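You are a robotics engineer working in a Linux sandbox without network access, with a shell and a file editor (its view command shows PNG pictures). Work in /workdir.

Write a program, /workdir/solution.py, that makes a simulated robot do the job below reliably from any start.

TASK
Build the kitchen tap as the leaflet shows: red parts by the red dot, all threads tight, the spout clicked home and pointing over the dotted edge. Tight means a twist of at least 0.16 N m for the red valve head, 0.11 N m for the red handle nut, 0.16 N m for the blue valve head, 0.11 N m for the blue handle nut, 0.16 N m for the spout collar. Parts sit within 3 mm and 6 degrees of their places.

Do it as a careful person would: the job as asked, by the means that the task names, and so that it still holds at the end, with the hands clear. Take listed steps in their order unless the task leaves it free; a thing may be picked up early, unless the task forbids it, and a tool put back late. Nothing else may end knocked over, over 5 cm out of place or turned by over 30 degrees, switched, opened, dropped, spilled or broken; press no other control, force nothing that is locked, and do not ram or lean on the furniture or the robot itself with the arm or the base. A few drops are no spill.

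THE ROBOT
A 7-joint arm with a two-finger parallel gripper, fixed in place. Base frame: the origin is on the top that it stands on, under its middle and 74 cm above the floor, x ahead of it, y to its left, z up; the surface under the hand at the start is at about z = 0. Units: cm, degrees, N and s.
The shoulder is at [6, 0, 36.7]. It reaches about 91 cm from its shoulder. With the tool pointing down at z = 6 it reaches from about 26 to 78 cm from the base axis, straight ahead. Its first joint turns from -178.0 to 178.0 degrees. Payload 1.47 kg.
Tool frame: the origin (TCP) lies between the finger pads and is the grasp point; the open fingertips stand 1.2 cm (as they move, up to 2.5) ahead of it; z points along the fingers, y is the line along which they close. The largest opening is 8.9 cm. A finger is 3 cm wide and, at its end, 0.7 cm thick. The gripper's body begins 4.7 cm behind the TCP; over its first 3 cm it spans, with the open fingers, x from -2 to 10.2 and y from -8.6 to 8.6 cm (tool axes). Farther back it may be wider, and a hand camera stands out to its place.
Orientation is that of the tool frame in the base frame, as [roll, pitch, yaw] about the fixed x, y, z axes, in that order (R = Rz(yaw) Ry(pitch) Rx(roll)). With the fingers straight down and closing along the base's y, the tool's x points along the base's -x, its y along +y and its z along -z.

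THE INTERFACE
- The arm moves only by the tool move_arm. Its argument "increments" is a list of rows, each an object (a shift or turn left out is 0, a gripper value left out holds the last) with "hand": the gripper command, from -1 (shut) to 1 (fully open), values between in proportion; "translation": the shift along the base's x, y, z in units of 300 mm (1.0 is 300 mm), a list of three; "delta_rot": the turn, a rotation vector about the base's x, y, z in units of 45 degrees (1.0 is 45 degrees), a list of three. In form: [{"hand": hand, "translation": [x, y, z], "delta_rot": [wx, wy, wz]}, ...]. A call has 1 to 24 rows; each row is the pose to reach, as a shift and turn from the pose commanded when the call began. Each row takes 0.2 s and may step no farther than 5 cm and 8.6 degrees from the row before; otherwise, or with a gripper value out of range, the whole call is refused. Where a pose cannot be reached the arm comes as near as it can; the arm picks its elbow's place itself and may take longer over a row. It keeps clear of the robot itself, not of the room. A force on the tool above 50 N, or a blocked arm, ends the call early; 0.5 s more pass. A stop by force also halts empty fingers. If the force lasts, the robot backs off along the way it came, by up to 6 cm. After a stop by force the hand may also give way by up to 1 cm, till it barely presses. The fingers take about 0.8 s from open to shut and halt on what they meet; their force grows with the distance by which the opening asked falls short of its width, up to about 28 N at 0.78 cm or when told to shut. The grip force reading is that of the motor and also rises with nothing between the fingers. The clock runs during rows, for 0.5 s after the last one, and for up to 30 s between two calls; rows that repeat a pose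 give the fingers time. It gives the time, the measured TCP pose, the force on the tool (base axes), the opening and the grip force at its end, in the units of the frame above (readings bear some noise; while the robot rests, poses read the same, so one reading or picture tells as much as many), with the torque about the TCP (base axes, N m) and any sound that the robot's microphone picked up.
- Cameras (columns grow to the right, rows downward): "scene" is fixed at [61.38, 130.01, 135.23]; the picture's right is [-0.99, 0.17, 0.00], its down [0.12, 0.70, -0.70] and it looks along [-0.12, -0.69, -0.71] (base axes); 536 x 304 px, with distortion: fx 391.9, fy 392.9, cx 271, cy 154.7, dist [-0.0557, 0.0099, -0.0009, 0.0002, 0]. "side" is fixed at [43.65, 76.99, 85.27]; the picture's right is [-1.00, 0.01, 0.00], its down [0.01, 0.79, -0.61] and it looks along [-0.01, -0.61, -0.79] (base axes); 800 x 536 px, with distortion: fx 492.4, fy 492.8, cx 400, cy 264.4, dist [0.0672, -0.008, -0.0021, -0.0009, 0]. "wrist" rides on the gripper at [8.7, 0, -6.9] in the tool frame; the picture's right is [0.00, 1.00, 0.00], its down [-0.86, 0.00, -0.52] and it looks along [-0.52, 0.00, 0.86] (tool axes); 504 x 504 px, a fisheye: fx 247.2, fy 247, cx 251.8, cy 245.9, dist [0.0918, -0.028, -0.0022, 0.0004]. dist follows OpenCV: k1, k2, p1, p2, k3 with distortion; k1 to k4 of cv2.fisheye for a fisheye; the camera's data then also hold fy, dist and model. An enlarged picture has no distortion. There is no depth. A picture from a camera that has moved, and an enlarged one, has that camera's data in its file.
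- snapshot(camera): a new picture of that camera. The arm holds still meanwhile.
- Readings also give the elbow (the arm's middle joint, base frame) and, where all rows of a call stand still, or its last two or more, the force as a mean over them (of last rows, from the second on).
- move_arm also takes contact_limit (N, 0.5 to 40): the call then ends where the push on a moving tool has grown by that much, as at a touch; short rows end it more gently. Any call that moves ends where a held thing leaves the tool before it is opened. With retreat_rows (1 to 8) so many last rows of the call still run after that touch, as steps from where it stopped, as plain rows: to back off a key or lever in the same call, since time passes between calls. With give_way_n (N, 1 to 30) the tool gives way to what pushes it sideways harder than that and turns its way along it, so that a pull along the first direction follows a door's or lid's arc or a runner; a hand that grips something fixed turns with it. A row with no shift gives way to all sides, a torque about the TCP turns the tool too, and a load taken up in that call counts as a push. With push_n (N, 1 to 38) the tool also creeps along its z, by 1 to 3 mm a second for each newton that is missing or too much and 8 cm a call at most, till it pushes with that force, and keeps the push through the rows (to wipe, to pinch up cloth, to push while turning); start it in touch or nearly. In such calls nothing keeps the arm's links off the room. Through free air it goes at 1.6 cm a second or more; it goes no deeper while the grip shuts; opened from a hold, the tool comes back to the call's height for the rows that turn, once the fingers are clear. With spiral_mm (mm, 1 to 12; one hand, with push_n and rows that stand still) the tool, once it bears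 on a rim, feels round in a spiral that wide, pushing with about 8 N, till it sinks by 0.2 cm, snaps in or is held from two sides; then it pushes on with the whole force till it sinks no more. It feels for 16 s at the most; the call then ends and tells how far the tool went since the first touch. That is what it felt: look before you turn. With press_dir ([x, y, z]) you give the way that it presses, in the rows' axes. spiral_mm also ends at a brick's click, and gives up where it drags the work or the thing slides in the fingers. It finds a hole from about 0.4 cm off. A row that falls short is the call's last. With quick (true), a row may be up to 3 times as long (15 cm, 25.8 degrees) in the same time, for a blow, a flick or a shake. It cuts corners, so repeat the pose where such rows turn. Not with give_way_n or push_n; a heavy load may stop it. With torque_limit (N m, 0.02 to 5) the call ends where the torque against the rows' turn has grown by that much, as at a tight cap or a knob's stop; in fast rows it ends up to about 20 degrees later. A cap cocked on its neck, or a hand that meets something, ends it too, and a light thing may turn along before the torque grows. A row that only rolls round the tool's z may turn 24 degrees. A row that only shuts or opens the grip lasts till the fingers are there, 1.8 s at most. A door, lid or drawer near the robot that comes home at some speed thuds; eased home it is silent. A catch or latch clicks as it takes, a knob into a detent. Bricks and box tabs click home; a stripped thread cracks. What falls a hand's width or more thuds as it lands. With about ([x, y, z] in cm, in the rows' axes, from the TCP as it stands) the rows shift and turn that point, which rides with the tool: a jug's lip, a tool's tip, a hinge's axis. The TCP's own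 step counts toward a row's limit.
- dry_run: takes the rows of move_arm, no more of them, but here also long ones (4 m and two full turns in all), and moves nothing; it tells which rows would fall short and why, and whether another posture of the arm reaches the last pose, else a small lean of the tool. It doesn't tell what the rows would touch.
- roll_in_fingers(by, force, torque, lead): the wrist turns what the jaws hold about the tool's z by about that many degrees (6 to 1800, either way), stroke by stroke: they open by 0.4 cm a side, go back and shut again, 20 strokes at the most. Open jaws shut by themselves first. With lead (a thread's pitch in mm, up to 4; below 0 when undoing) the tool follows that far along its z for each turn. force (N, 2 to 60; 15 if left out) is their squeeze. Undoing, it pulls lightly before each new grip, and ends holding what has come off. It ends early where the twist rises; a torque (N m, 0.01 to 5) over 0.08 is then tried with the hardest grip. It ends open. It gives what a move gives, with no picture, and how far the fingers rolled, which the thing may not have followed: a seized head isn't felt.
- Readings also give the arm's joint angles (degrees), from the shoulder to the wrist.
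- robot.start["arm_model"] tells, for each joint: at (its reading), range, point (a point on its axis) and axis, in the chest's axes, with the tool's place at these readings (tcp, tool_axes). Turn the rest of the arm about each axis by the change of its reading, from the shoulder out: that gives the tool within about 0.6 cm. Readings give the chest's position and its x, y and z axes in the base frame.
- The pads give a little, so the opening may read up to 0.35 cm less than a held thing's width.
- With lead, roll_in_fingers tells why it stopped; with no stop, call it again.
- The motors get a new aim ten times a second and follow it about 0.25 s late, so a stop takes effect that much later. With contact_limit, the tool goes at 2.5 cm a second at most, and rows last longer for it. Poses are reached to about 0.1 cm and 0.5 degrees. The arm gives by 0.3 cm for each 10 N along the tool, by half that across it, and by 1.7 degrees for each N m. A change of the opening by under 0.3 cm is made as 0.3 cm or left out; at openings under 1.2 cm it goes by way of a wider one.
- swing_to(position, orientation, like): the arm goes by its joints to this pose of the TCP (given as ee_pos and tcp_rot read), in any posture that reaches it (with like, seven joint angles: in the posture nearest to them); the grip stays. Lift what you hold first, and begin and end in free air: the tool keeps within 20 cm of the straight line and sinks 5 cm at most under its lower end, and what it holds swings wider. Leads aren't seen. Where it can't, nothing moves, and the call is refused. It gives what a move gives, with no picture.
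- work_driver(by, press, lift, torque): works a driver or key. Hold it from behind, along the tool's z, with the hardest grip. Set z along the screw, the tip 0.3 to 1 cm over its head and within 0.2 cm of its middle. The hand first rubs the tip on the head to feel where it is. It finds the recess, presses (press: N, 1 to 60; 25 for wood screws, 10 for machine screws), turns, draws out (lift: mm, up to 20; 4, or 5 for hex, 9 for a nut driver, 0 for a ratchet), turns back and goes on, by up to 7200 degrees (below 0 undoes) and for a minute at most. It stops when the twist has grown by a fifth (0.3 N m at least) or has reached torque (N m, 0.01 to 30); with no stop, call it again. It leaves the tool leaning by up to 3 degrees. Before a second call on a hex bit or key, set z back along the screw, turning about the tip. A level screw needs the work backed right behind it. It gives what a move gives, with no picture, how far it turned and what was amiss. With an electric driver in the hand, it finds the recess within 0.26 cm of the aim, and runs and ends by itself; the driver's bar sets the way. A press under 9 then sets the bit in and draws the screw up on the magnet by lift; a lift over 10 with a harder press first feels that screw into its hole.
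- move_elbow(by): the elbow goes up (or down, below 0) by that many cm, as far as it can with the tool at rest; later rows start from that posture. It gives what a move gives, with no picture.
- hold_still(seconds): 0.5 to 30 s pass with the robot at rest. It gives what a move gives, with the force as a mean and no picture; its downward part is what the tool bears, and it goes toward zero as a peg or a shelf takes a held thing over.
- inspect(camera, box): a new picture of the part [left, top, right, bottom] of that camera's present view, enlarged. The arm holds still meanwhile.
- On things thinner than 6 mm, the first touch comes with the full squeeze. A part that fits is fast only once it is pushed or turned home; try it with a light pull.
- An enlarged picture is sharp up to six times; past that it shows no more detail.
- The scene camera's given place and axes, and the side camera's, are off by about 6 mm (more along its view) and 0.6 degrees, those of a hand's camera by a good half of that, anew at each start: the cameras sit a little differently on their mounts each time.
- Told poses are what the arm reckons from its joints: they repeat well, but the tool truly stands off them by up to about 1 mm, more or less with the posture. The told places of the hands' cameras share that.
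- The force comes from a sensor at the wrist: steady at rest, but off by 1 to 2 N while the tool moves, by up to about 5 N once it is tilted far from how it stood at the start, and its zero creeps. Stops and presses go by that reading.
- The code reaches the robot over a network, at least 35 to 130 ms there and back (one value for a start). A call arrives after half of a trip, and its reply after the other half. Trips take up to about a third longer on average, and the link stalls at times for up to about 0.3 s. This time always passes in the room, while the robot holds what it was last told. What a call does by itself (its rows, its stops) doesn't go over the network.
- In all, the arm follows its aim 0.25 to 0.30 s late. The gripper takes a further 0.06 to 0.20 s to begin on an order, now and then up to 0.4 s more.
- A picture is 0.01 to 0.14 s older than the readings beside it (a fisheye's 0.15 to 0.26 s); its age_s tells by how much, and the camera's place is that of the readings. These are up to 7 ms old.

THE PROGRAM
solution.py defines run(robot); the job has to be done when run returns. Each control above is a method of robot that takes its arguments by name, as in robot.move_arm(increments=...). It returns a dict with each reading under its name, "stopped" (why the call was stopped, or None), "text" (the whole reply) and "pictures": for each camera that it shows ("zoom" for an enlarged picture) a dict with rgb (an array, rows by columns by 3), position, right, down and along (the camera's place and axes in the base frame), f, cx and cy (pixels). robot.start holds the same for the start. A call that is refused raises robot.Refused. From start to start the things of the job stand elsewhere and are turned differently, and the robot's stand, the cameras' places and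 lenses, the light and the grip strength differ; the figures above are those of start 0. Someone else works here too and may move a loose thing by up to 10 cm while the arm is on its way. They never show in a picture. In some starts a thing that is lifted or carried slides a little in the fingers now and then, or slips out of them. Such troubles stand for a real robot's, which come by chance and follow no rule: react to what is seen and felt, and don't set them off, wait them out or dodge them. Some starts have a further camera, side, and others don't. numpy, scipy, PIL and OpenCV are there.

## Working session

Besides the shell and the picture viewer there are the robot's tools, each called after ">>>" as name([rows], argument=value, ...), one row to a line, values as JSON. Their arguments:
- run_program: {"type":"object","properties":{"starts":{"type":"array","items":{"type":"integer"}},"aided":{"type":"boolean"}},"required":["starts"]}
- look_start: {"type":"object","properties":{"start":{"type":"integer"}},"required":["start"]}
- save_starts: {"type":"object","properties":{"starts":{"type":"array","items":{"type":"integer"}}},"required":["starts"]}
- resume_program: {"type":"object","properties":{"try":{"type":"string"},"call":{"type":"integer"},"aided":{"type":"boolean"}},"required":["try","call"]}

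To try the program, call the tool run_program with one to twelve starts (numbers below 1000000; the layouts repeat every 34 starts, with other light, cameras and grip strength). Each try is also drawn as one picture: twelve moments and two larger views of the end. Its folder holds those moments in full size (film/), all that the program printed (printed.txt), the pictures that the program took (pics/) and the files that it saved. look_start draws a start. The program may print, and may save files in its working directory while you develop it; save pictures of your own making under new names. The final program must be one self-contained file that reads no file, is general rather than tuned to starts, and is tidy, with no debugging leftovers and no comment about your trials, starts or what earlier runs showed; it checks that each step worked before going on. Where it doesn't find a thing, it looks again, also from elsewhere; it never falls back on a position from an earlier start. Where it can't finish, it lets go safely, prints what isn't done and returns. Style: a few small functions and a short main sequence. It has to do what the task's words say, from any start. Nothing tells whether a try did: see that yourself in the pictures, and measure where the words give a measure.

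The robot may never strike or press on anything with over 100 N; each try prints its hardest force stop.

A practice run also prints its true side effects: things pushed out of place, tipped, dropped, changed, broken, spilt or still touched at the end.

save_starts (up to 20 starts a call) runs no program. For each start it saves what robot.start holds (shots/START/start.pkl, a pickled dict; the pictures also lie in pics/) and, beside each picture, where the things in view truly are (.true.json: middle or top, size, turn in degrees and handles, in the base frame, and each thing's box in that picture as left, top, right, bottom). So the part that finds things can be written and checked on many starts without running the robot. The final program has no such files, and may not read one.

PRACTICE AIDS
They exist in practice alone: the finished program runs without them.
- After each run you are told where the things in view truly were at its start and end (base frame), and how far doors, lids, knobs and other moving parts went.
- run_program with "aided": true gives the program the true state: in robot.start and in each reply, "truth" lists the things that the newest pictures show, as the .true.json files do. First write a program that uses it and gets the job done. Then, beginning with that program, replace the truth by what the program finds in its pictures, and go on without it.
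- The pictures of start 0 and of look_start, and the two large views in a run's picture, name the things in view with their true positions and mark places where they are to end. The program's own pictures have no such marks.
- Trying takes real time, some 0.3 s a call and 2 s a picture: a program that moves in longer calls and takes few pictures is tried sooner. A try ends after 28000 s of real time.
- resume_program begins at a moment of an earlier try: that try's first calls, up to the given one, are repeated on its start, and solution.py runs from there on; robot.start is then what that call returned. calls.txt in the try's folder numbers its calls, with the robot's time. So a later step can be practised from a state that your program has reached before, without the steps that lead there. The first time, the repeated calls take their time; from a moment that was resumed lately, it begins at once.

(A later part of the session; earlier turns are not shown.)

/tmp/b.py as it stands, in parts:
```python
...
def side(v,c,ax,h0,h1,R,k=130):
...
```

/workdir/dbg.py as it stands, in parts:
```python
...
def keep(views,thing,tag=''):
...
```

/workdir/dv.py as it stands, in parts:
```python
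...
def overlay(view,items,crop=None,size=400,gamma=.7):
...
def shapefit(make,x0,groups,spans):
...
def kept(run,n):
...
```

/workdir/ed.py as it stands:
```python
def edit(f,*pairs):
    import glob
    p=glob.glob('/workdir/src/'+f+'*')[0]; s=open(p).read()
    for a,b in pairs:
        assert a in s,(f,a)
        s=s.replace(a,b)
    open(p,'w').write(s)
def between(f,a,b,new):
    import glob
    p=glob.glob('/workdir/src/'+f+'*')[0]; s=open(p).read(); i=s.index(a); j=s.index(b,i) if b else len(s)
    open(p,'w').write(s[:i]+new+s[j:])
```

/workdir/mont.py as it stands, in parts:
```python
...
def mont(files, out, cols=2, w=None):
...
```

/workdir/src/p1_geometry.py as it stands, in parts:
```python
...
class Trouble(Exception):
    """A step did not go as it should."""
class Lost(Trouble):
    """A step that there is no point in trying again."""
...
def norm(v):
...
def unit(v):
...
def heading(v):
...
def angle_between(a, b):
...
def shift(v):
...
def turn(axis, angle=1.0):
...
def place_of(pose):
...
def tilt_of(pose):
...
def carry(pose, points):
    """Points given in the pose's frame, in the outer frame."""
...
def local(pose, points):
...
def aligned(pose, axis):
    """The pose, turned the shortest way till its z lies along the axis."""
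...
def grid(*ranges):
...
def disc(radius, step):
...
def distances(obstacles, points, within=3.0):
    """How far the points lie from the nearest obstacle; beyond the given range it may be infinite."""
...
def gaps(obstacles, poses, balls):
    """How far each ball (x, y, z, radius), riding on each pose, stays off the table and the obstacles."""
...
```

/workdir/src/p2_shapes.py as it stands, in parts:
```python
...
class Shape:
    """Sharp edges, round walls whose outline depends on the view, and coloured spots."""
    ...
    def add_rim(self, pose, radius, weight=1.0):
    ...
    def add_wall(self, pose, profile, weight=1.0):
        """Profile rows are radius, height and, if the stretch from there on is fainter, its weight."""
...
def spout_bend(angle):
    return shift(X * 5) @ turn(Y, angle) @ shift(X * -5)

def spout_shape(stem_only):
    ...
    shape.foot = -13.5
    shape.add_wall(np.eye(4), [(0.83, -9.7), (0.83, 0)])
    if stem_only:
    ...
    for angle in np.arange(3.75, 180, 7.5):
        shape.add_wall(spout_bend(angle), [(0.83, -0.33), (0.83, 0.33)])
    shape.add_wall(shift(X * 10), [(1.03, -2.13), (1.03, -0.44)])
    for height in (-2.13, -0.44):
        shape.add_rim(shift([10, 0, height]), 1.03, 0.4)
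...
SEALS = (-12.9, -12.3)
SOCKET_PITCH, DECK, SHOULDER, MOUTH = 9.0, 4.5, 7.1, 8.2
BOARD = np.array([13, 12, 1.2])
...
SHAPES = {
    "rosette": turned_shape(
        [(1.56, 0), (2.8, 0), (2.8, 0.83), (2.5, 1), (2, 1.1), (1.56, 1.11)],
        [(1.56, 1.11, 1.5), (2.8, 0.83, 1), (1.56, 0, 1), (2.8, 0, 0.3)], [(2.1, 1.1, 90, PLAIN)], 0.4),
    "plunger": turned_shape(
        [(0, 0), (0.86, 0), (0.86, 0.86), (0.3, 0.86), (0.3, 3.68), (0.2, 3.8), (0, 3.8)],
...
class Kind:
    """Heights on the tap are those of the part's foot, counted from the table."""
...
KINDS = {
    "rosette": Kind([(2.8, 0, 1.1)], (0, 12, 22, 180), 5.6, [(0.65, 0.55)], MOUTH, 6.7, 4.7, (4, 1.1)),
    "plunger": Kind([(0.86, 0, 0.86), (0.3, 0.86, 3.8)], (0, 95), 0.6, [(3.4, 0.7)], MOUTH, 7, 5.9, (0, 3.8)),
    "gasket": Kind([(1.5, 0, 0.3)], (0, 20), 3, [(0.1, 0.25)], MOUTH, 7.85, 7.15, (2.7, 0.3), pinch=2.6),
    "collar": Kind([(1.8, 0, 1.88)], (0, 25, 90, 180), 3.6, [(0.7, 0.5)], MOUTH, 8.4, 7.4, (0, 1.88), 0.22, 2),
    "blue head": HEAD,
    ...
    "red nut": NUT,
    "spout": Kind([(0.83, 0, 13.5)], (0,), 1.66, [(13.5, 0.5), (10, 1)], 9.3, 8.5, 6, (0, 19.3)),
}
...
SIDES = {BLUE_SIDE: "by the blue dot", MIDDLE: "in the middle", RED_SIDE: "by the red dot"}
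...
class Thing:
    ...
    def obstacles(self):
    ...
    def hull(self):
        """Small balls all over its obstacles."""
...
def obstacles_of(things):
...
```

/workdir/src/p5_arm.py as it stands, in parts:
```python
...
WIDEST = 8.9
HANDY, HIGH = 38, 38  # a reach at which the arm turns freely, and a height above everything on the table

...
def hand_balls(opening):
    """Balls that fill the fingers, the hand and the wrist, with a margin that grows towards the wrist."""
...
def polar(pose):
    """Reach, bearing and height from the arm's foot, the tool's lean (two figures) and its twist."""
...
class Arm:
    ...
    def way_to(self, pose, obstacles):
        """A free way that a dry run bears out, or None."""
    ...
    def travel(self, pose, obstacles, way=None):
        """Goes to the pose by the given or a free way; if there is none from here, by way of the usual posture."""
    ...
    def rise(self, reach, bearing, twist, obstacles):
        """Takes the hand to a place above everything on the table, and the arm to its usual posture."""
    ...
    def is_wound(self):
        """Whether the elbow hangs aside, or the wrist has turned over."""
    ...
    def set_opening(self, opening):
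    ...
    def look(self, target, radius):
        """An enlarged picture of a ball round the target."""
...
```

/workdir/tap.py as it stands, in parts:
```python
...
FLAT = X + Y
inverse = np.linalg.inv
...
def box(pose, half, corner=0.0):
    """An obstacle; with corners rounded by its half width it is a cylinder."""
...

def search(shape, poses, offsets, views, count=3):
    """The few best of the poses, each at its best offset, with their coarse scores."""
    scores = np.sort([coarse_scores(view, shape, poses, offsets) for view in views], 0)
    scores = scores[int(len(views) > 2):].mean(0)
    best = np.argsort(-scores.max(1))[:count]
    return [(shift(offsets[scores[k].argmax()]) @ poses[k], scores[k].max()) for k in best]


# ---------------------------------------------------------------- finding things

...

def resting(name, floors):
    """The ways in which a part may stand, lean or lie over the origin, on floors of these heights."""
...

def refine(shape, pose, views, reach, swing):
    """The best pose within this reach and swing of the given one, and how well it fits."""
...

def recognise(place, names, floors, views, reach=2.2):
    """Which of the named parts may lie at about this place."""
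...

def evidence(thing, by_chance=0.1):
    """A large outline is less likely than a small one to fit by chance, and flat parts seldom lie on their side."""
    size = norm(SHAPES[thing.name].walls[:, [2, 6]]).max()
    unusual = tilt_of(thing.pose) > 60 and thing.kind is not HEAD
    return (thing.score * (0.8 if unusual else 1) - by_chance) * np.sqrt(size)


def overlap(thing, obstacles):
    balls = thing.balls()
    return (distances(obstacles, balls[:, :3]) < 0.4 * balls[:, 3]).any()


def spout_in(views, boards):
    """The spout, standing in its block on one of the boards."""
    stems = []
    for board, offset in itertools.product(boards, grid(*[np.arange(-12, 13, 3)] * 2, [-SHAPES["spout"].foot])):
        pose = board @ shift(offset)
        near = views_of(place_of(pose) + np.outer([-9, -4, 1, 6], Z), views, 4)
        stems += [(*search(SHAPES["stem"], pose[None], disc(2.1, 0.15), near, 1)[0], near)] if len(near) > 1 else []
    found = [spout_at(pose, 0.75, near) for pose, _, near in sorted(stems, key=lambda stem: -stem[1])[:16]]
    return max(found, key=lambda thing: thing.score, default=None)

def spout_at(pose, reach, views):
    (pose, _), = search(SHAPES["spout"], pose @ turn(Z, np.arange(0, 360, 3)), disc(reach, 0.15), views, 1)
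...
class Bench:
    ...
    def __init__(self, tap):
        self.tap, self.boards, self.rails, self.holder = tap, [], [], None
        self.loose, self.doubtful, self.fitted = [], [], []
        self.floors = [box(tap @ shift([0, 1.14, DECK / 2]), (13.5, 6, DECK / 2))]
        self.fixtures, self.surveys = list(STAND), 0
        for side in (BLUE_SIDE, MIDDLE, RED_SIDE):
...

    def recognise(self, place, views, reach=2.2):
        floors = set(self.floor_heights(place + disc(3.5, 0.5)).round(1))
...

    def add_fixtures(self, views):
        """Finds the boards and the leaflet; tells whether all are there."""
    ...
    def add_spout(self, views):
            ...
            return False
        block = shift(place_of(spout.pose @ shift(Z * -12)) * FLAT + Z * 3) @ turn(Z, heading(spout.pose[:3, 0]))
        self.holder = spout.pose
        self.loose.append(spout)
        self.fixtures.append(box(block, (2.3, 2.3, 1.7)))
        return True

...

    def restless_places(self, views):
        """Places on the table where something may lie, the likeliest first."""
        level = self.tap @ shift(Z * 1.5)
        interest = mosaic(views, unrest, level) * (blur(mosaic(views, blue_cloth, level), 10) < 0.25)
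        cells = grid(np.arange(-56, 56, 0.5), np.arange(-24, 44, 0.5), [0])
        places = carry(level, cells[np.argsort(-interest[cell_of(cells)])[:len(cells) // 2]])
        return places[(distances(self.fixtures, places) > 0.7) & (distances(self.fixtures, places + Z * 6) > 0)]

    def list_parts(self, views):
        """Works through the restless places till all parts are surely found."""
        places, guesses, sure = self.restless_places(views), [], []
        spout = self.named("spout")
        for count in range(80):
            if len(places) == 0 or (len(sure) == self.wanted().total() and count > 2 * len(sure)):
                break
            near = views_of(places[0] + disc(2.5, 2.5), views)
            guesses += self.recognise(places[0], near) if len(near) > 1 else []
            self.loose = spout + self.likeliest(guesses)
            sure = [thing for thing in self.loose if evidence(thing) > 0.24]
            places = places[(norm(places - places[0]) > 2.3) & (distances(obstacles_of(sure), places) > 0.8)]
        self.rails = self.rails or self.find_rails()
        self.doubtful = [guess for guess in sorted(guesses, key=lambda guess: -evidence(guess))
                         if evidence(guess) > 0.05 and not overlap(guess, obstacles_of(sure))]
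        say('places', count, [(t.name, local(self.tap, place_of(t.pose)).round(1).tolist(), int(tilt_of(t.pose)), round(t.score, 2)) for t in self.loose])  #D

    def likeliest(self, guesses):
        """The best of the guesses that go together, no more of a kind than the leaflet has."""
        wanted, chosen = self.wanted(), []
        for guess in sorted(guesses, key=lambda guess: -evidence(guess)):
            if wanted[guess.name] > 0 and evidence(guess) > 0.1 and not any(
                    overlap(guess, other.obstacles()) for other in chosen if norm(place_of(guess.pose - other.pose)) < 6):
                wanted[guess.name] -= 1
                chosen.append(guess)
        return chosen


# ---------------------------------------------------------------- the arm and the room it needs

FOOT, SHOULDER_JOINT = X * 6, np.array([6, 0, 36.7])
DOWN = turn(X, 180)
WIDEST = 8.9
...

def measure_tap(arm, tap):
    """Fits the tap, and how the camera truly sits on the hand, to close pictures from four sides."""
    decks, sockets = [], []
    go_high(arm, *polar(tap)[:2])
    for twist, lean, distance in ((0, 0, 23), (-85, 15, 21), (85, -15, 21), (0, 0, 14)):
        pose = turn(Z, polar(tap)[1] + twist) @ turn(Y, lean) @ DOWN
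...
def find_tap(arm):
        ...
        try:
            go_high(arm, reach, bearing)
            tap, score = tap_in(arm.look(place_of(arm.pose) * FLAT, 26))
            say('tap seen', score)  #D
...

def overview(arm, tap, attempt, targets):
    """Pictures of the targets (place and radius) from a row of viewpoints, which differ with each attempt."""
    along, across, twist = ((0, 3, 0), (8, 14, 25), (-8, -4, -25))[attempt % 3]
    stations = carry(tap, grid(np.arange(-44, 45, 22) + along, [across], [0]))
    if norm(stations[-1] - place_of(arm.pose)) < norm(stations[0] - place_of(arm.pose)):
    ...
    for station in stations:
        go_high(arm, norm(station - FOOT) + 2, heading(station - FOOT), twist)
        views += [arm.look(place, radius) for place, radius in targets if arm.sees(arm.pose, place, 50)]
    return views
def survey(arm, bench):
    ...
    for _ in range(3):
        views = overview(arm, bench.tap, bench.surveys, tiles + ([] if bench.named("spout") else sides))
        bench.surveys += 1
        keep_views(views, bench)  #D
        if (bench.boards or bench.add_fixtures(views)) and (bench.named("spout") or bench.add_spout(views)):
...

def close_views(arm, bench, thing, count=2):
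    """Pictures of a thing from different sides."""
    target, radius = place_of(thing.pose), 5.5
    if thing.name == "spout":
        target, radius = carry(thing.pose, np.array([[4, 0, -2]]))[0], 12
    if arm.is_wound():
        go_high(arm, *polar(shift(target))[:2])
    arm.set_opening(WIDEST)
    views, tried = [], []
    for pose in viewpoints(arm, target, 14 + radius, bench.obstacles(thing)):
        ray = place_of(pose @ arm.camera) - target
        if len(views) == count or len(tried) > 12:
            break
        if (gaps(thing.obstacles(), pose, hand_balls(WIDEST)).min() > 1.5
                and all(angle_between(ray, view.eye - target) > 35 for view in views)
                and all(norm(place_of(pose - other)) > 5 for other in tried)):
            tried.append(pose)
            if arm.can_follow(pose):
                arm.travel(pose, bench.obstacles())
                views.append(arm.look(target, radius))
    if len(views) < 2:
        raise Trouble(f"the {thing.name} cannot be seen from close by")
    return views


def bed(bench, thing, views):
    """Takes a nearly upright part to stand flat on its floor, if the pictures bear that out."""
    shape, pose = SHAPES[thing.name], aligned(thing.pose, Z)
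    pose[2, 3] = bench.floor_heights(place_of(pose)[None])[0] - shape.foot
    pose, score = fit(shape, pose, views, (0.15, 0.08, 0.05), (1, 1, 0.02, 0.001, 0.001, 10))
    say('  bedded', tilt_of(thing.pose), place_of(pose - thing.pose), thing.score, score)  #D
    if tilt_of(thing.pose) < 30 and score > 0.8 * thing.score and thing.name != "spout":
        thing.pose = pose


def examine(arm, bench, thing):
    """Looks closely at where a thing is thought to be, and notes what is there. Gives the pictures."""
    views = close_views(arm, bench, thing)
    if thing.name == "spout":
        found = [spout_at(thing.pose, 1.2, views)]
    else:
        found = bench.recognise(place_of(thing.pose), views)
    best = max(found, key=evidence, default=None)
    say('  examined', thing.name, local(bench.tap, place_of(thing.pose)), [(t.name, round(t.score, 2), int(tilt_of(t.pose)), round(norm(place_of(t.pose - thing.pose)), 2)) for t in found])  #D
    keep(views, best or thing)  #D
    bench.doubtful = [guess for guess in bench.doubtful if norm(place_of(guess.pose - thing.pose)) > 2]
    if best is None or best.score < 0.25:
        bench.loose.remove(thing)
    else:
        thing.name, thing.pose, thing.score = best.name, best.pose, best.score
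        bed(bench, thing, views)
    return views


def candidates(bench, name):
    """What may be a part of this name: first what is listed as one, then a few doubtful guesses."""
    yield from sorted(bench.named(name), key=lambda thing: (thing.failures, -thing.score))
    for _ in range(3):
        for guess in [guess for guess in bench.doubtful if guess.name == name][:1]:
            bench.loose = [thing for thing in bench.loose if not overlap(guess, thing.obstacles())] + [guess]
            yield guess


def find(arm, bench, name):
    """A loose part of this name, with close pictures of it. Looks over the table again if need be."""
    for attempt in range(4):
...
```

```bash
cd /workdir; for s in 34 38 39 47; do echo "-- $s"; sed -n '/== spout/,$p' runs/018_start$s/log.txt | grep -v "^      \|^places\|swing\|swung\|peck" | cut -c1-200 | head -30; done; cat > v1.py <<'EOF'
from dv import *
fs=[]
for s in (34,38,39,47):
    for f in sorted(glob.glob(f'runs/018_start{s}/k/*.pkl')):
        d=pickle.load(open(f,'rb'))
        if d['name']=='spout': fs.append(f[:-3]+'jpg')
print(len(fs),fs)
EOF
./py v1.py
```

```text
-- 34
== spout 0 clock 2077.7 real 3258
  examined spout [-37.77  -1.99  14.57] [('spout', 0.27, 2, 1.1)]
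   [k 90 ]
  bedded 2.59 [ 0.05 -0.02  0.07] 0.27 0.21
  last look [ 10.43 -36.79  14.5 ] moved [ 0.04  0.02 -0.04] 0.04 hold [-0.   -0.    2.02] tool [ 36.98 -83.02  16.52  -2.1   -2.05  36.38] True
   [k 91 ]
TROUBLE the spout is no longer where it was [-51.8, -11.7, -30.6, 148.4, -12.1, 40.6, -26.0]
  examined spout [-38.65  -1.4   14.5 ] [('spout', 0.23, 3, 0.05)]
   [k 93 ]
spout 0.28
spout 0.37
  examined spout [-38.01  -0.96  14.81] [('spout', 0.38, 2, 0.65)]
   [k 95 ]
  bedded 2.15 [ 0.01 -0.03  0.06] 0.38 0.21
  last look [ 10.63 -36.62  14.55] moved [ 0.02 -0.   -0.02] 0.16 hold [-0.   -0.    2.02] tool [ 36.86 -82.87  16.56   1.49  -1.29  37.75] True
   [k 96 ]
  gripped 1.77 21.0 off [-0.05  0.02  0.05] F [-0.3  0.3  0.3]
  spout in hand [0.05 0.05 0.  ] 0.78
   [k 97 ]
  push [37.18 -8.73  5.8 ] [-2.   0.3 14. ] 
  push [36.94 -8.71  5.61] [-7.4 -1.7 15.5] heard: snap
  pulled 0.0 [ 6.9 -2.7 -8. ]
== aim clock 2236.6 real 3478
  spout points 0.83 [ 0.02  0.11 -0.16] 0.81 0.41
   [k 99 ]
== end clock 2244.9 real 3489
-- 38
== spout 0 clock 2066.7 real 3284
  examined spout [-38.49  -1.1   14.62] [('spout', 0.39, 1, 0.23)]
   [k 89 ]
  bedded 1.74 [0.04 0.02 0.02] 0.39 0.34
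  last look [ 33.34 -18.64  14.63] moved [ 0.02  0.03 -0.01] 0.15 hold [-0.   -0.    2.02] tool [ 33.09 -34.39  16.65   1.84   0.11  31.97] True
   [k 90 ]
  gripped 1.76 28.3 off [ 0.08 -0.04  0.08] F [-0.2  0.3 -0.9]
  spout in hand [ 2.57  0.1  -0.26] 0.03
   [k 91 ]
  pulled 0.44 [-0.1  0.1 -2.2]
  spout in hand [ 2.57  0.15 -0.26] 0.03
   [k 92 ]
  pulled 0.43 [-0.2  0.2 -2.2]
  spout in hand [ 2.62  0.1  -0.27] 0.03
   [k 93 ]
  pulled 0.46 [-0.1 -0.2 -1.9]
TROUBLE the spout does not go home [15.2, -24.1, 21.6, 150.3, 11.0, 53.2, 28.2]
  spout in hand [ 2.45 -0.1  -0.24] 0.04
   [k 94 ]
  examined spout [-38.49  -1.1   14.62] [('spout', 0.12, 3, 1.09)]
   [k 96 ]
spout 0.2
spout 0.19
spout 0.21
TROUBLE the boards, the leaflet and the spout are not all to be seen [57.3, 26.2, 18.0, 74.6, -8.0, 80.5, 4.5]
spout 0.21
spout 0.17
spout 0.21
TROUBLE the boards, the leaflet and the spout are not all to be seen [-24.5, -25.4, -18.0, 131.3, -7.7, 73.2, 7.3]
spout 0.28
-- 39
== spout 0 clock 2199.0 real 3368
  examined spout [-38.36  -1.23  14.52] [('spout', 0.33, 1, 0.07)]
   [k 99 ]
  bedded 1.56 [ 0.01 -0.02  0.14] 0.33 0.15
  last look [  7.05 -40.14  14.5 ] moved [ 0.02  0.01 -0.02] 0.15 hold [-0.   -0.    2.02] tool [ 40.11 -88.55  16.52   0.91  -1.18  43.66] True
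   [k 100 ]
  gripped 1.76 27.9 off [ 0.1  -0.01 -0.04] F [-0.7 -0.5  0.4]
  spout in hand [ 0.97  0.05 -0.04] 0.84
   [k 101 ]
  push [ 33.58 -12.36   5.77] [-3.1  0.4 16.5] 
  push [ 33.52 -12.34   5.67] [-6.2 -0.8 17.8] heard: snap
  pulled -0.01 [ 5.5 -3.2 -6.3]
== aim clock 2266.0 real 3486
  spout points 0.41 [ 0.05  0.05 -0.16] 0.64 0.35
   [k 103 ]
== end clock 2273.9 real 3496
-- 47
== spout 0 clock 1939.7 real 3041
  examined spout [-38.34  -1.14  14.68] [('spout', 0.4, 1, 0.08)]
   [k 89 ]
  bedded 1.56 [ 0.05 -0.01 -0.06] 0.4 0.32
  last look [ 24.79 -22.49  14.73] moved [0.01 0.01 0.02] 0.13 hold [-0.   -0.    2.02] tool [ 29.25 -50.15  16.74   0.35  -1.48   5.25] True
   [k 90 ]
  gripped 1.75 20.8 off [0.01 0.07 0.04] F [-0.9 -0.5  0.1]
  spout in hand [-0.02  0.05  0.  ] 0.75
   [k 91 ]
  push [51.26  5.37  5.99] [-2.8 -0.1 12.6] 
  push [51.37  5.36  5.98] [-2.5 -0.2 15.7] 
  push [51.09  5.43  5.74] [-6.4 -0.4 15.8] heard: snap
  pulled 0.0 [ 4.6  0.8 -5. ]
== aim clock 2009.7 real 3150
  spout points 1.23 [-0.01 -0.02 -0.22] 0.2 0.24
   [k 93 ]
== end clock 2018.2 real 3157
32 ['runs/018_start34/k/089.jpg', 'runs/018_start34/k/090.jpg', 'runs/018_start34/k/091.jpg', 'runs/018_start34/k/092.jpg', 'runs/018_start34/k/093.jpg', 'runs/018_start34/k/094.jpg', 'runs/018_start34/k/095.jpg', 'runs/018_start34/k/096.jpg', 'runs/018_start34/k/097.jpg', 'runs/018_start34/k/098.jpg', 'runs/018_start34/k/099.jpg', 'runs/018_start38/k/088.jpg', 'runs/018_start38/k/089.jpg', 'runs/018_start38/k/090.jpg', 'runs/018_start38/k/091.jpg', 'runs/018_start38/k/092.jpg', 'runs/018_start38/k/093.jpg', 'runs/018_start38/k/094.jpg', 'runs/018_start38/k/095.jpg', 'runs/018_start38/k/096.jpg', 'runs/018_start39/k/098.jpg', 'runs/018_start39/k/099.jpg', 'runs/018_start39/k/100.jpg',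 'runs/018_start39/k/101.jpg', 'runs/018_start39/k/102.jpg', 'runs/018_start39/k/103.jpg', 'runs/018_start47/k/088.jpg', 'runs/018_start47/k/089.jpg', 'runs/018_start47/k/090.jpg', 'runs/018_start47/k/091.jpg', 'runs/018_start47/k/092.jpg', 'runs/018_start47/k/093.jpg']
```

```bash
cd /workdir; cat mont.py | head -20; ./py mont.py t.png 6 300 runs/018_start34/k/{089,090,091,094,095,097}.jpg runs/018_start38/k/{088,089,090,091,095,096}.jpg runs/018_start39/k/{098,099,100,101,102,103}.jpg runs/018_start47/k/{088,089,090,091,092,093}.jpg
```

```text
import sys, cv2, numpy as np
def mont(files, out, cols=2, w=None):
    ims=[cv2.imread(f) if isinstance(f,str) else f for f in files]
    if w: ims=[cv2.resize(i,(w,int(i.shape[0]*w/i.shape[1])),interpolation=cv2.INTER_AREA if w<i.shape[1] else cv2.INTER_CUBIC) for i in ims]
    H=max(i.shape[0] for i in ims);W=max(i.shape[1] for i in ims)
    rows=(len(ims)+cols-1)//cols
    M=np.zeros((rows*H,cols*W,3),np.uint8)
    for k,i in enumerate(ims): M[k//cols*H:k//cols*H+i.shape[0],k%cols*W:k%cols*W+i.shape[1]]=i
    cv2.imwrite(out,M)
if __name__=='__main__':
    mont(sys.argv[4:],sys.argv[1],int(sys.argv[2]),int(sys.argv[3]) or None)
```

View /workdir/t.png

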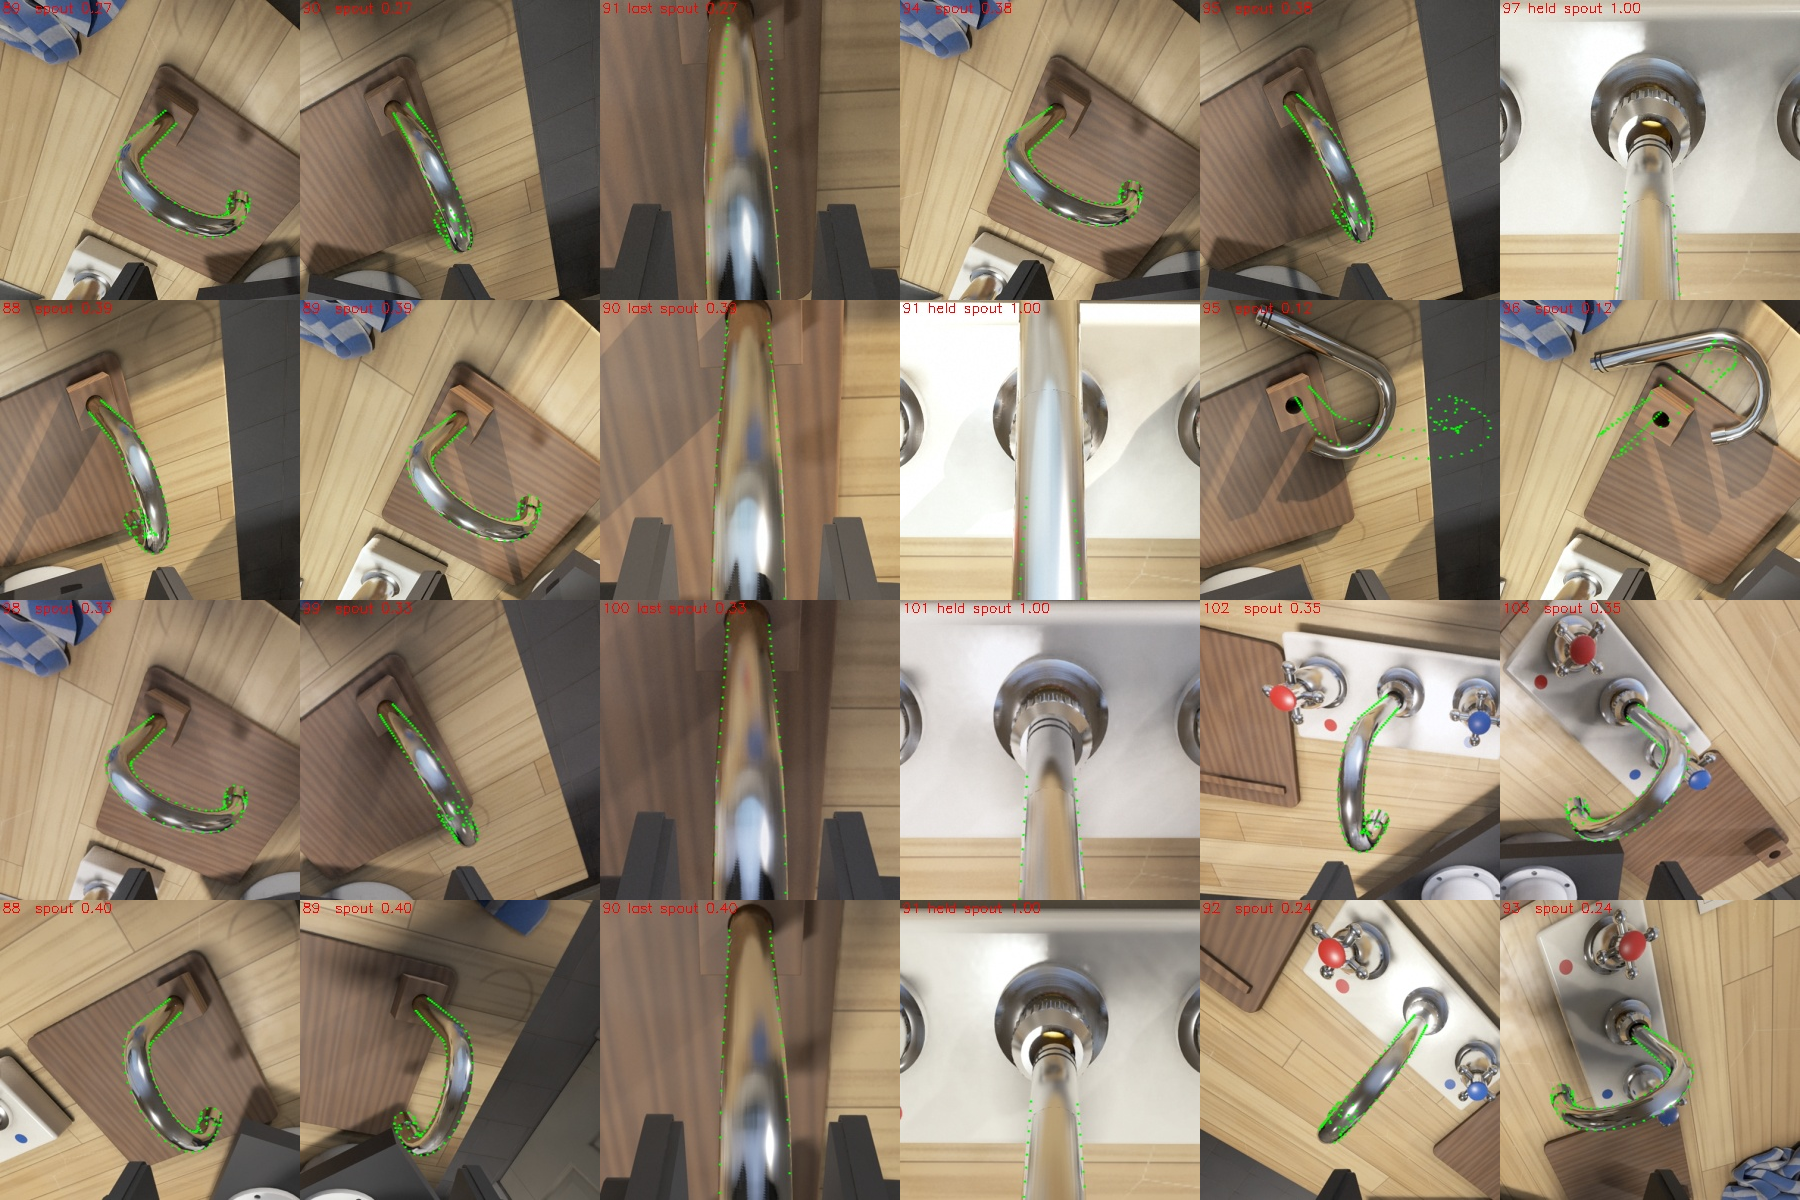

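```bash
cd /workdir; git status >/dev/null 2>&1; cat > v2.py <<'EOF'
from dv import *
def make(x):
    R,r,cr,c0,c1,ang=x
    shape=Shape(0.25,False); shape.foot=-13.5
    shape.add_wall(np.eye(4),[(r,-9.7),(r,0)])
    bend=lambda a: shift(X*R)@turn(Y,a)@shift(-X*R)
    for a in np.arange(3.75,180,7.5): shape.add_wall(bend(a),[(r,-.33),(r,.33)])
    end=bend(180+ang*10)
    shape.add_wall(end,[(cr,c1),(cr,c0)])
    for h in (c0,c1): shape.add_rim(end@shift(Z*h),cr,.4)
    return shape
G=[]
for s,ks in ((34,(94,95)),(38,(88,89)),(39,(98,99)),(47,(88,89)),(34,(98,99)),(39,(102,103)),(47,(92,93))):
    kv=[kept(f'018_start{s}',k) for k in ks]
    G.append((kv[0][0].pose,[v for _,v in kv]))
x0=[5,.83,1.03,2.13,.44,0]
x,P=shapefit(make,x0,G,(.4,.3,.25,.2,.15,.12,.1,.1,.08,.08))
print(x)
ims=[]
for (p0,vs),p in zip(G,P):
    print(place_of(p),place_of(p-p0),tilt_of(p),[round(agreement(v,make(x),p),2) for v in vs],[round(agreement(v,make(x0),p0),2) for v in vs])
    for v in vs: ims.append(overlay(v,[(make(x),p)],crop=(carry(p,np.array([[4,0,-1]]))[0],9),size=480,gamma=.8))
mont(ims[:2]+ims[6:8]+ims[10:],'t.png',4)
EOF
./py v2.py
```

```text
[ 4.97  0.85  1.03  2.5   0.7  -0.2 ]
[ 10.63 -36.62  14.59] [ 0.01 -0.01  0.03] 2.2649565102329645 [0.55, 0.22] [0.49, 0.26]
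[ 33.27 -18.67  14.7 ] [-0.05 -0.01  0.06] 1.9737811476122304 [0.41, 0.5] [0.31, 0.49]
[  7.03 -40.14  14.66] [-0.    0.01  0.14] 2.0210246651805392 [0.55, 0.12] [0.53, 0.14]
[ 24.78 -22.47  14.77] [0.   0.03 0.07] 1.6792518938826742 [0.42, 0.52] [0.46, 0.35]
[36.96 -8.52 19.37] [-0.01  0.01  0.04] 0.8404116221419806 [0.3, 0.55] [0.28, 0.53]
[ 33.36 -12.08  19.39] [-0.02  0.    0.04] 0.4706455716511295 [0.31, 0.41] [0.32, 0.39]
[51.07  5.47 19.26] [-0.03  0.04 -0.02] 0.23579740498810858 [0.06, 0.39] [0.07, 0.41]
```

View /workdir/t.png

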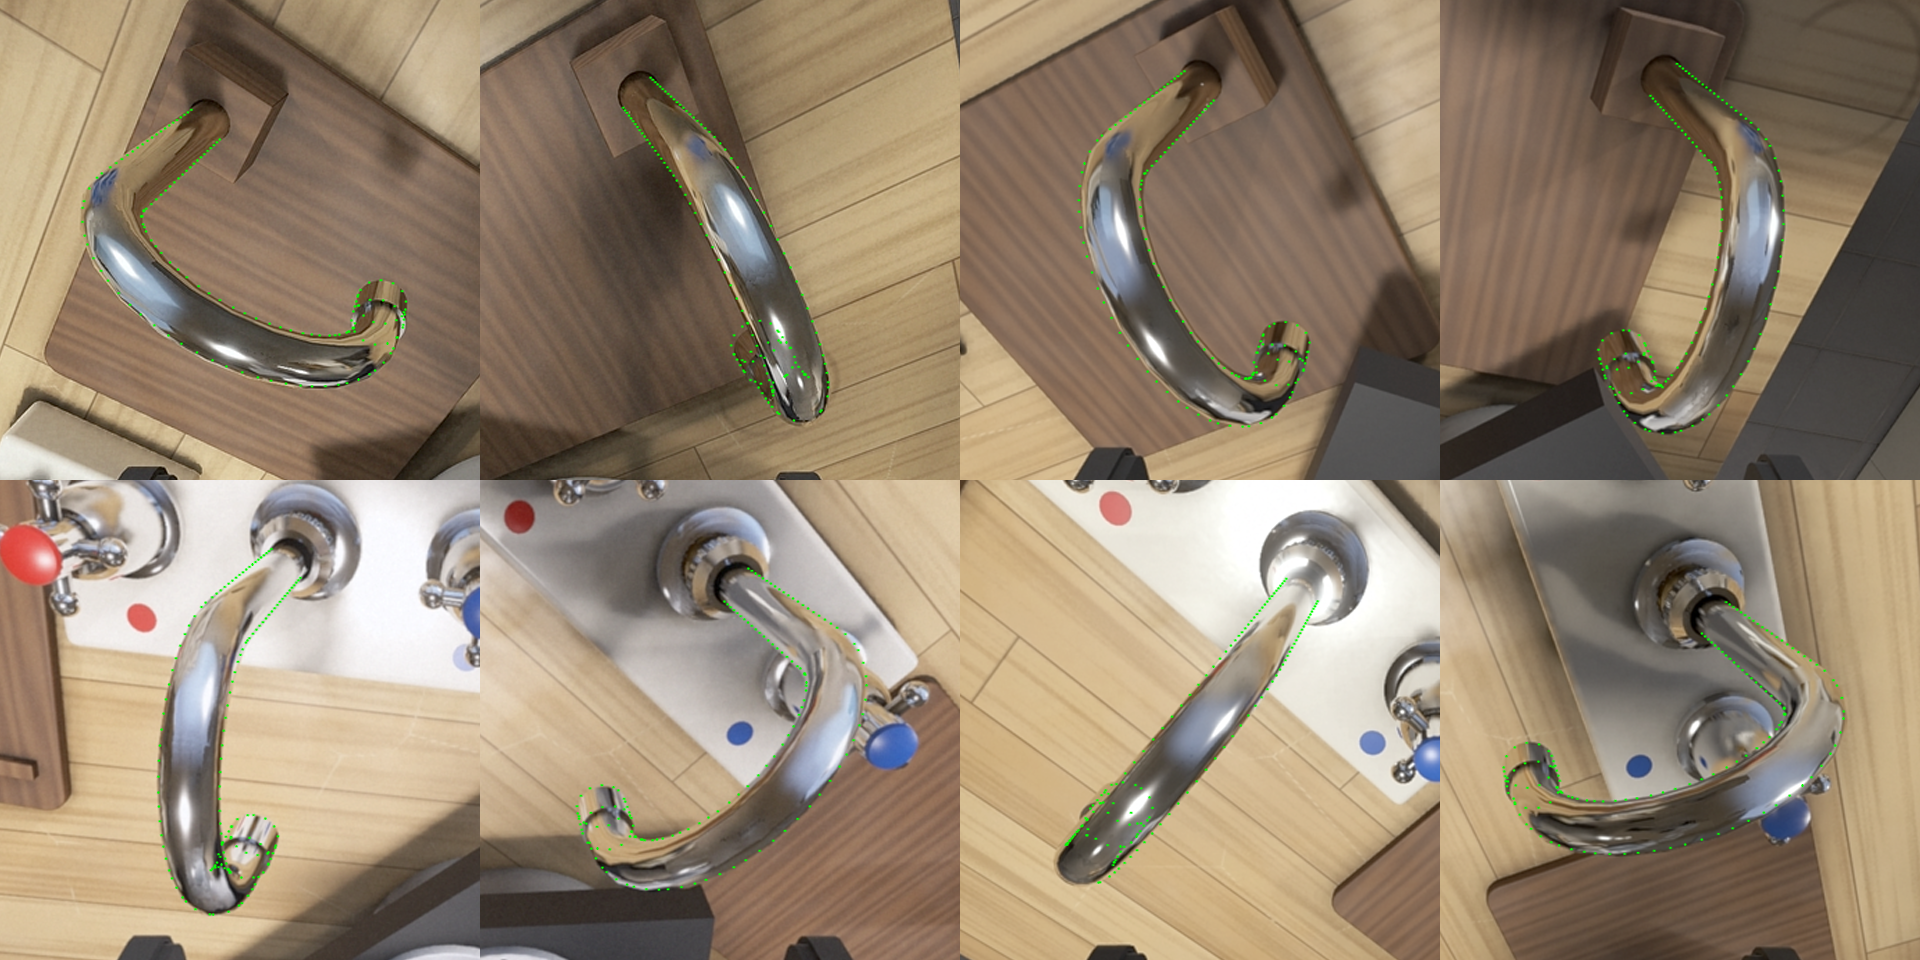

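```bash
cd /workdir; cat > e2.py <<'EOF'
from ed import *
# shapes
edit('p2',('shape.add_wall(np.eye(4), [(0.83, -9.7), (0.83, 0)])','shape.add_wall(np.eye(4), [(0.85, -9.7), (0.85, 0)])'),
 ('[(0.83, -0.33), (0.83, 0.33)]','[(0.85, -0.33), (0.85, 0.33)]'),
 ('''    shape.add_wall(shift(X * 10), [(1.03, -2.13), (1.03, -0.44)])
    for height in (-2.13, -0.44):''','''    shape.add_wall(shift(X * 10), [(1.03, -2.4), (1.03, -0.6)])
    for height in (-2.4, -0.6):'''),
 ('[(0.1, 0.25)], MOUTH, 7.85, 7.15','[(0.1, 0.25)], MOUTH, 7.52, 7.15'),
 ('Kind([(0.83, 0, 13.5)], (0,), 1.66, [(13.5, 0.5), (10, 1)], 9.3, 8.5, 6, (0, 19.3))','Kind([(0.85, 0, 13.5)], (0,), 1.7, [(11.5, 0.8)], 9.3, 8.5, 5.85, (0, 19.3))'),
 ('''    return shift(X * 5) @ turn(Y, angle) @ shift(X * -5)''','''    """The place on the spout's bow at this angle from the stem, with z along the tube."""
    return shift(X * 5) @ turn(Y, angle) @ shift(X * -5)'''))
# vision: search in portions
between('p3','def search(',None,'''def search(shape, poses, offsets, views, count=3):
    """The few best of the poses, each at its best offset, with their coarse scores."""
    found = []
    for portion in np.array_split(poses, len(poses) // 300 + 1):
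        scores = np.sort([coarse_scores(view, shape, portion, offsets) for view in views], 0)
        scores = scores[int(len(views) > 2):].mean(0)
        found += zip(shift(offsets[scores.argmax(1)]) @ portion, scores.max(1))
    return sorted(found, key=lambda result: -result[1])[:count]
''')
between('p4','def resting(','def refine(','''def resting(name, floors, tilts):
    """The ways in which a part may stand, lean or lie over the origin, on floors of these heights."""
    poses = []
    for tilt in tilts:
        upright, flat = tilt % 180 == 0, rise_of(name, 0) < rise_of(name, 90)
        bearings = [0] if upright else range(0, 360, 45 if flat and tilt in KINDS[name].tilts else 15)
        spins = range(0, 90, 10 if upright else 23) if name == "handle" else [0]
        floor, bearing, spin = grid(list(floors), bearings, spins).T
        poses += [*shift(np.outer(floor + rise_of(name, tilt), Z)) @ turn(Z, bearing) @ turn(Y, tilt) @ turn(Z, spin)]
    return np.array(poses)


''')
between('p4','def recognise(place, names','def spout_in(','''def evidence(thing, by_chance=0.1):
    """A large outline is less likely than a small one to fit by chance, and flat parts seldom lie on their side."""
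    size = norm(SHAPES[thing.name].walls[:, [2, 6]]).max()
    unusual = tilt_of(thing.pose) > 60 and thing.name != "spout" and rise_of(thing.name, 0) < rise_of(thing.name, 90)
    return (thing.score * (0.8 if unusual else 1) - by_chance) * np.sqrt(size)


def overlaps(thing, obstacles):
    """Whether the middle of the thing lies in or close to an obstacle."""
    balls = thing.balls()
    return (distances(obstacles, balls[:, :3]) < 0.4 * balls[:, 3]).any()


def pierces(thing, obstacles):
    """Whether the outside of the thing reaches well into an obstacle."""
    cores = [box(pose, np.maximum(half - 0.3, 0), max(corner - 0.3, 0)) for pose, half, corner in obstacles]
    return (distances(cores, thing.hull()[:, :3]) == 0).any()


''')
between('p4','def spout_at(','STAND = ','''def spout_at(place, reach, views):
    """The spout, standing with its bow at about this place; its weight makes it lean a little towards its outlet."""
    spin, lean = grid(np.arange(0, 360, 3), [0, 2]).T
    found = search(SHAPES["spout"], shift(place) @ turn(Z, spin) @ turn(Y, lean), disc(reach, 0.15), views, 2)
    fits = [fit(SHAPES["spout"], pose, views, (0.5, 0.3, 0.15, 0.08, 0.05), (1, 1, 0.1, 2, 2, 10)) for pose, _ in found]
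    return Thing("spout", *max(fits, key=lambda result: result[1]))


def spout_in_hand(view, pose):
    """How the spout has swung between the fingers, by the two thin dark seals at its foot, and how clear they are."""
    swing, sway = grid(np.arange(-12, 12, 0.1), np.arange(-2.4, 2.5, 0.15)).T
    pivot = shift(Z * 1.5)
    poses = pivot @ turn(pose[:3, 0], sway) @ turn(Y, swing) @ inverse(pivot) @ pose
    arc = turn(Z, heading(local(pose, view.eye)) + np.arange(-60, 61, 6))[:, :3, 0] * 0.85
    below, on, above = (np.array([view.sample(carry(poses, arc + Z * (height + step))).mean(-1) for height in SEALS])
                        for step in (-0.2, 0, 0.2))
    scores = saturate(np.minimum(below, above) - on).mean(-1).min(0)
    return poses[scores.argmax()], scores.max()


''')
edit('p4',('found = [spout_at(pose, 0.75, near) for','found = [spout_at(place_of(pose), 0.75, near) for'),
 ('''        self.loose, self.doubtful, self.fitted = [], [], []
''','''        self.loose, self.doubtful, self.fitted = [], [], []
        self.strays = set()  # the names of parts that may have fallen, and may lean anywhere
'''))
between('p4','    def recognise(self','    def add_fixtures(','''    def restings(self, name, place):
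        """The poses that a part may have over this place."""
        kind, floors = KINDS[name], set(self.floor_heights(place + disc(3.5, 0.5)).round(1))
        floors |= {2.0} if BOARD[2] in floors and not self.rails else set()
        poses = [resting(name, floors, kind.tilts)]
        if name in self.strays:
            perches = {floor + rise for floor in floors for rise in (0, 0.6, 1.2)}
            poses += [resting(name, perches, range(0, 90 if name == "gasket" else 181, 15))]
            if any(norm((place - place_of(self.socket(side)))[:2]) < 2.5 for side in SIDES):
                poses += [resting(name, np.arange(kind.seat, kind.entry + 0.4, 0.4), (0, 12, 24, 36))]
        return shift(place * FLAT) @ np.concatenate(poses)

    def clash(self, thing, other):
        """Whether two things cannot both be there; a stray may lean on another part or hang over it."""
        apart = norm(place_of(thing.pose - other.pose))
        if apart > 7 or (apart < 1 and thing.name == other.name):
            return apart < 1
        strays = [(a, b) for a, b in ((thing, other), (other, thing)) if a.name in self.strays and a not in self.fitted]
        if strays:
            return apart < 0.4 or all(pierces(a, b.obstacles()) for a, b in strays)
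        return overlaps(thing, other.obstacles()) or overlaps(other, thing.obstacles())

    def has_room(self, thing):
        collides = pierces if thing.name in self.strays else overlaps
        return not (collides(thing, self.fixtures) or any(self.clash(thing, other) for other in self.fitted))

    def recognise(self, place, views, reach=2.2):
        """Which of the missing parts may lie at about this place."""
        guesses = []
        for name in sorted(self.wanted().keys() - {"spout"}):
            found = search(SHAPES[name], self.restings(name, place), disc(reach, 0.16), views, 40 if name in self.strays else 2)
            guesses += itertools.islice(filter(self.has_room, (Thing(name, *guess) for guess in found)), 2)
        things = []
        for guess in sorted(guesses, key=lambda guess: -evidence(guess, 0.3))[:4]:
            if guess.score > 0.42:
                thing = Thing(guess.name, *refine(SHAPES[guess.name], guess.pose, views, 0.5, 8))
                low, rest = (t.pose[2, 3] - rise_of(t.name, tilt_of(t.pose)) for t in (thing, guess))
                things += [thing] if abs(low - rest) < 0.6 and self.has_room(thing) else []
        return things

''')
between('p4','    def restless_places(',None,'''    def restless_places(self, views):
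        """Places where something may lie, the likeliest first; a stray may also lie on the tap."""
        level = self.tap @ shift(Z * 1.5)
        interest = mosaic(views, unrest, level) * (blur(mosaic(views, blue_cloth, level), 10) < 0.25)
        cells = grid(np.arange(-56, 56, 0.5), np.arange(-24, 44, 0.5), [0])
        places = carry(level, cells[np.argsort(-interest[cell_of(cells)])[:len(cells) // 2]])
        places = places[(distances(self.fixtures, places) > 0.7) & (distances(self.fixtures, places + Z * 6) > 0)]
        deck = carry(self.tap, grid(np.arange(-12, 13, 3), [-3, 0, 3, 6], [DECK]))
        return np.vstack([deck, places]) if self.strays & self.wanted().keys() else places

    def list_parts(self, views):
        """Works through the restless places till all parts are surely found."""
        places, guesses, sure = self.restless_places(views), [], []
        spout, on_deck = self.named("spout"), (places[:, 2] > 3).sum()
        for count in range(-on_deck, 80):
            if len(places) == 0 or (len(sure) == self.wanted().total() and count > 2 * len(sure) + 4):
                break
            near = views_of(places[0] + disc(2.5, 2.5), views)
            guesses += self.recognise(places[0], near) if len(near) > 1 else []
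            self.loose = spout + self.likeliest(guesses)
            sure = [thing for thing in self.loose if evidence(thing) > 0.24]
            places = places[(norm(places - places[0]) > 2.3) & (distances(obstacles_of(sure), places) > 0.8)]
        self.rails = self.rails or self.find_rails()
        self.doubtful = [guess for guess in sorted(guesses, key=lambda guess: -evidence(guess))
                         if evidence(guess) > 0.05 and not any(self.clash(guess, thing) for thing in sure)]
        say('places', count, [(t.name, local(self.tap, place_of(t.pose)).round(1).tolist(), int(tilt_of(t.pose)), round(t.score, 2)) for t in self.loose])  #D

    def likeliest(self, guesses):
        """The best of the guesses that go together, no more of a kind than the leaflet has."""
        wanted, chosen = self.wanted(), []
        for guess in sorted(guesses, key=lambda guess: -evidence(guess)):
            if wanted[guess.name] > 0 and evidence(guess) > 0.1 and not any(self.clash(guess, other) for other in chosen):
                wanted[guess.name] -= 1
                chosen.append(guess)
        return chosen

    def note(self, thing):
        """Lists a thing, and strikes out what cannot be there as well."""
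        self.loose = [other for other in self.loose
                      if other is not thing and (other.name == "spout" or not self.clash(thing, other))] + [thing]
''')
edit('p4',('''        block = shift(place_of(spout.pose @ shift(Z * -12)) * FLAT + Z * 3) @ turn(Z, heading(spout.pose[:3, 0]))
        self.holder = spout.pose
        self.loose.append(spout)
        self.fixtures.append(box(block, (2.3, 2.3, 1.7)))
''','''        block = shift(place_of(spout.pose @ shift(Z * -12)) * FLAT + Z * 3) @ turn(Z, heading(spout.pose[:3, 0]))
        self.fixtures += [box(block, (2.3, 2.3, 1.7))] if self.holder is None else []
        self.holder = spout.pose
        self.loose.append(spout)
'''))
# looking
between('p6','HIGH = 38','def measure_tap(','\n')
edit('p6',('    go_high(arm, *polar(tap)[:2])\n','    arm.rise(*polar(tap)[:2], 0, STAND)\n'),
 ('            go_high(arm, reach, bearing)\n','            arm.rise(reach, bearing, 0, STAND)\n'),
 ('def overview(arm, tap, attempt, targets):','def overview(arm, bench, targets):'),
 ('which differ with each attempt','which differ from one time to the next'),
 ('[attempt % 3]\n    stations = carry(tap,','[bench.surveys % 3]\n    bench.surveys += 1\n    stations = carry(bench.tap,'),
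 ('        go_high(arm, norm(station - FOOT) + 2, heading(station - FOOT), twist)\n','        arm.rise(norm(station - FOOT) + 2, heading(station - FOOT), twist, bench.obstacles())\n'),
 ('''overview(arm, bench.tap, bench.surveys, tiles + ([] if bench.named("spout") else sides))
        bench.surveys += 1
''','''overview(arm, bench, tiles + ([] if bench.named("spout") else sides))
'''))
between('p6','def close_views(','def bed(','''def close_views(arm, bench, thing, count=2):
    """Pictures of a thing from different sides; the spout's bow must show in them."""
    target, radius = place_of(thing.pose), 5.5
    if thing.name == "spout":
        target, radius = carry(thing.pose, np.array([[4, 0, -2]]))[0], 12
    if arm.is_wound():
        arm.rise(*polar(shift(target))[:2], 0, bench.obstacles())
    arm.set_opening(WIDEST)
    views, tried = [], []
    for pose in viewpoints(arm, target, 14 + radius, bench.obstacles(thing)):
        ray = place_of(pose @ arm.camera) - target
        if len(views) == count or len(tried) > 12:
            break
        if (gaps(thing.obstacles(), pose, hand_balls(WIDEST)).min() > 1.5
                and (thing.name != "spout" or abs(unit(ray) @ thing.pose[:3, 1]) > 0.33)
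                and all(angle_between(ray, view.eye - target) > 35 for view in views)
                and all(norm(place_of(pose - other)) > 5 for other in tried)):
            tried.append(pose)
            way = arm.way_to(pose, bench.obstacles())
            if way is not None:
                arm.travel(pose, bench.obstacles(), way)
                views.append(arm.look(target, radius))
    if len(views) < 2:
        arm.rise(*polar(shift(target))[:2], 0, bench.obstacles())
        raise Trouble(f"the {thing.name} cannot be seen from close by")
    return views


''')
between('p6','def bed(',None,'''def bed(bench, thing, views):
    """Takes a nearly upright part to stand flat on its floor, if the pictures bear that out."""
    shape, pose = SHAPES[thing.name], aligned(thing.pose, Z)
    pose[2, 3] = bench.floor_heights(place_of(pose)[None])[0] - shape.foot
    if thing.name != "spout" and tilt_of(thing.pose) < 30 and abs(pose[2, 3] - thing.pose[2, 3]) < 0.7:
        pose, score = fit(shape, pose, views, (0.15, 0.08, 0.05), (1, 1, 0.02, 0.001, 0.001, 10))
        say('  bedded', tilt_of(thing.pose), place_of(pose - thing.pose), thing.score, score)  #D
        thing.pose = pose if score > 0.8 * thing.score else thing.pose


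def examine(arm, bench, thing):
    """Looks closely at where a thing is thought to be, and notes what is there. Gives the pictures."""
    thing.failures += 1
    views = close_views(arm, bench, thing)
    if thing.name == "spout":
        found = [spout_at(place_of(thing.pose), 1.5, views)]
    else:
        found = bench.recognise(place_of(thing.pose), views)
    best = max(found, key=evidence, default=None)
    say('  examined', thing.name, local(bench.tap, place_of(thing.pose)), [(t.name, round(t.score, 2), int(tilt_of(t.pose)), round(norm(place_of(t.pose - thing.pose)), 2)) for t in found])  #D
    keep(views, best or thing)  #D
    bench.doubtful = [guess for guess in bench.doubtful if norm(place_of(guess.pose - thing.pose)) > 2]
    if best is None or best.score < 0.25:
        bench.loose.remove(thing)
    else:
        thing.name, thing.pose, thing.score = best.name, best.pose, best.score
        bed(bench, thing, views)
        bench.note(thing)
    return views


def candidates(bench, name):
    """What may be a part of this name: what is listed as one, above all on the tap, then a few doubtful guesses."""
    yield from sorted(bench.named(name), key=lambda thing: (thing.failures - 3 * (thing.pose[2, 3] > DECK), -thing.score))
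    for _ in range(3):
        for guess in [guess for guess in bench.doubtful if guess.name == name][:1]:
            bench.loose += [guess] if guess not in bench.loose else []
            yield guess


def find(arm, bench, name):
    """A loose part of this name, with close pictures of it. Looks over the table again if need be."""
    for attempt in range(5):
        if attempt:
            print(f"Looking for the {name} again")
            bench.strays |= {name} if attempt > 1 else set()
            survey(arm, bench)
        for thing in candidates(bench, name):
            views = examine(arm, bench, thing) if thing in bench.loose else None
            if thing in bench.named(name):
                return thing, views
    raise Lost(f"the {name} is nowhere to be seen")
''')
EOF
./py e2.py; sed -n 1,12p src/p6*
```

```text
# ---------------------------------------------------------------- looking round


def measure_tap(arm, tap):
    """Fits the tap, and how the camera truly sits on the hand, to close pictures from four sides."""
    decks, sockets = [], []
    arm.rise(*polar(tap)[:2], 0, STAND)
    for twist, lean, distance in ((0, 0, 23), (-85, 15, 21), (85, -15, 21), (0, 0, 14)):
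        pose = turn(Z, polar(tap)[1] + twist) @ turn(Y, lean) @ DOWN
        eye = place_of(tap) + Z * MOUTH - pose[:3, :3] @ [-0.35, 0, 0.94] * distance
```

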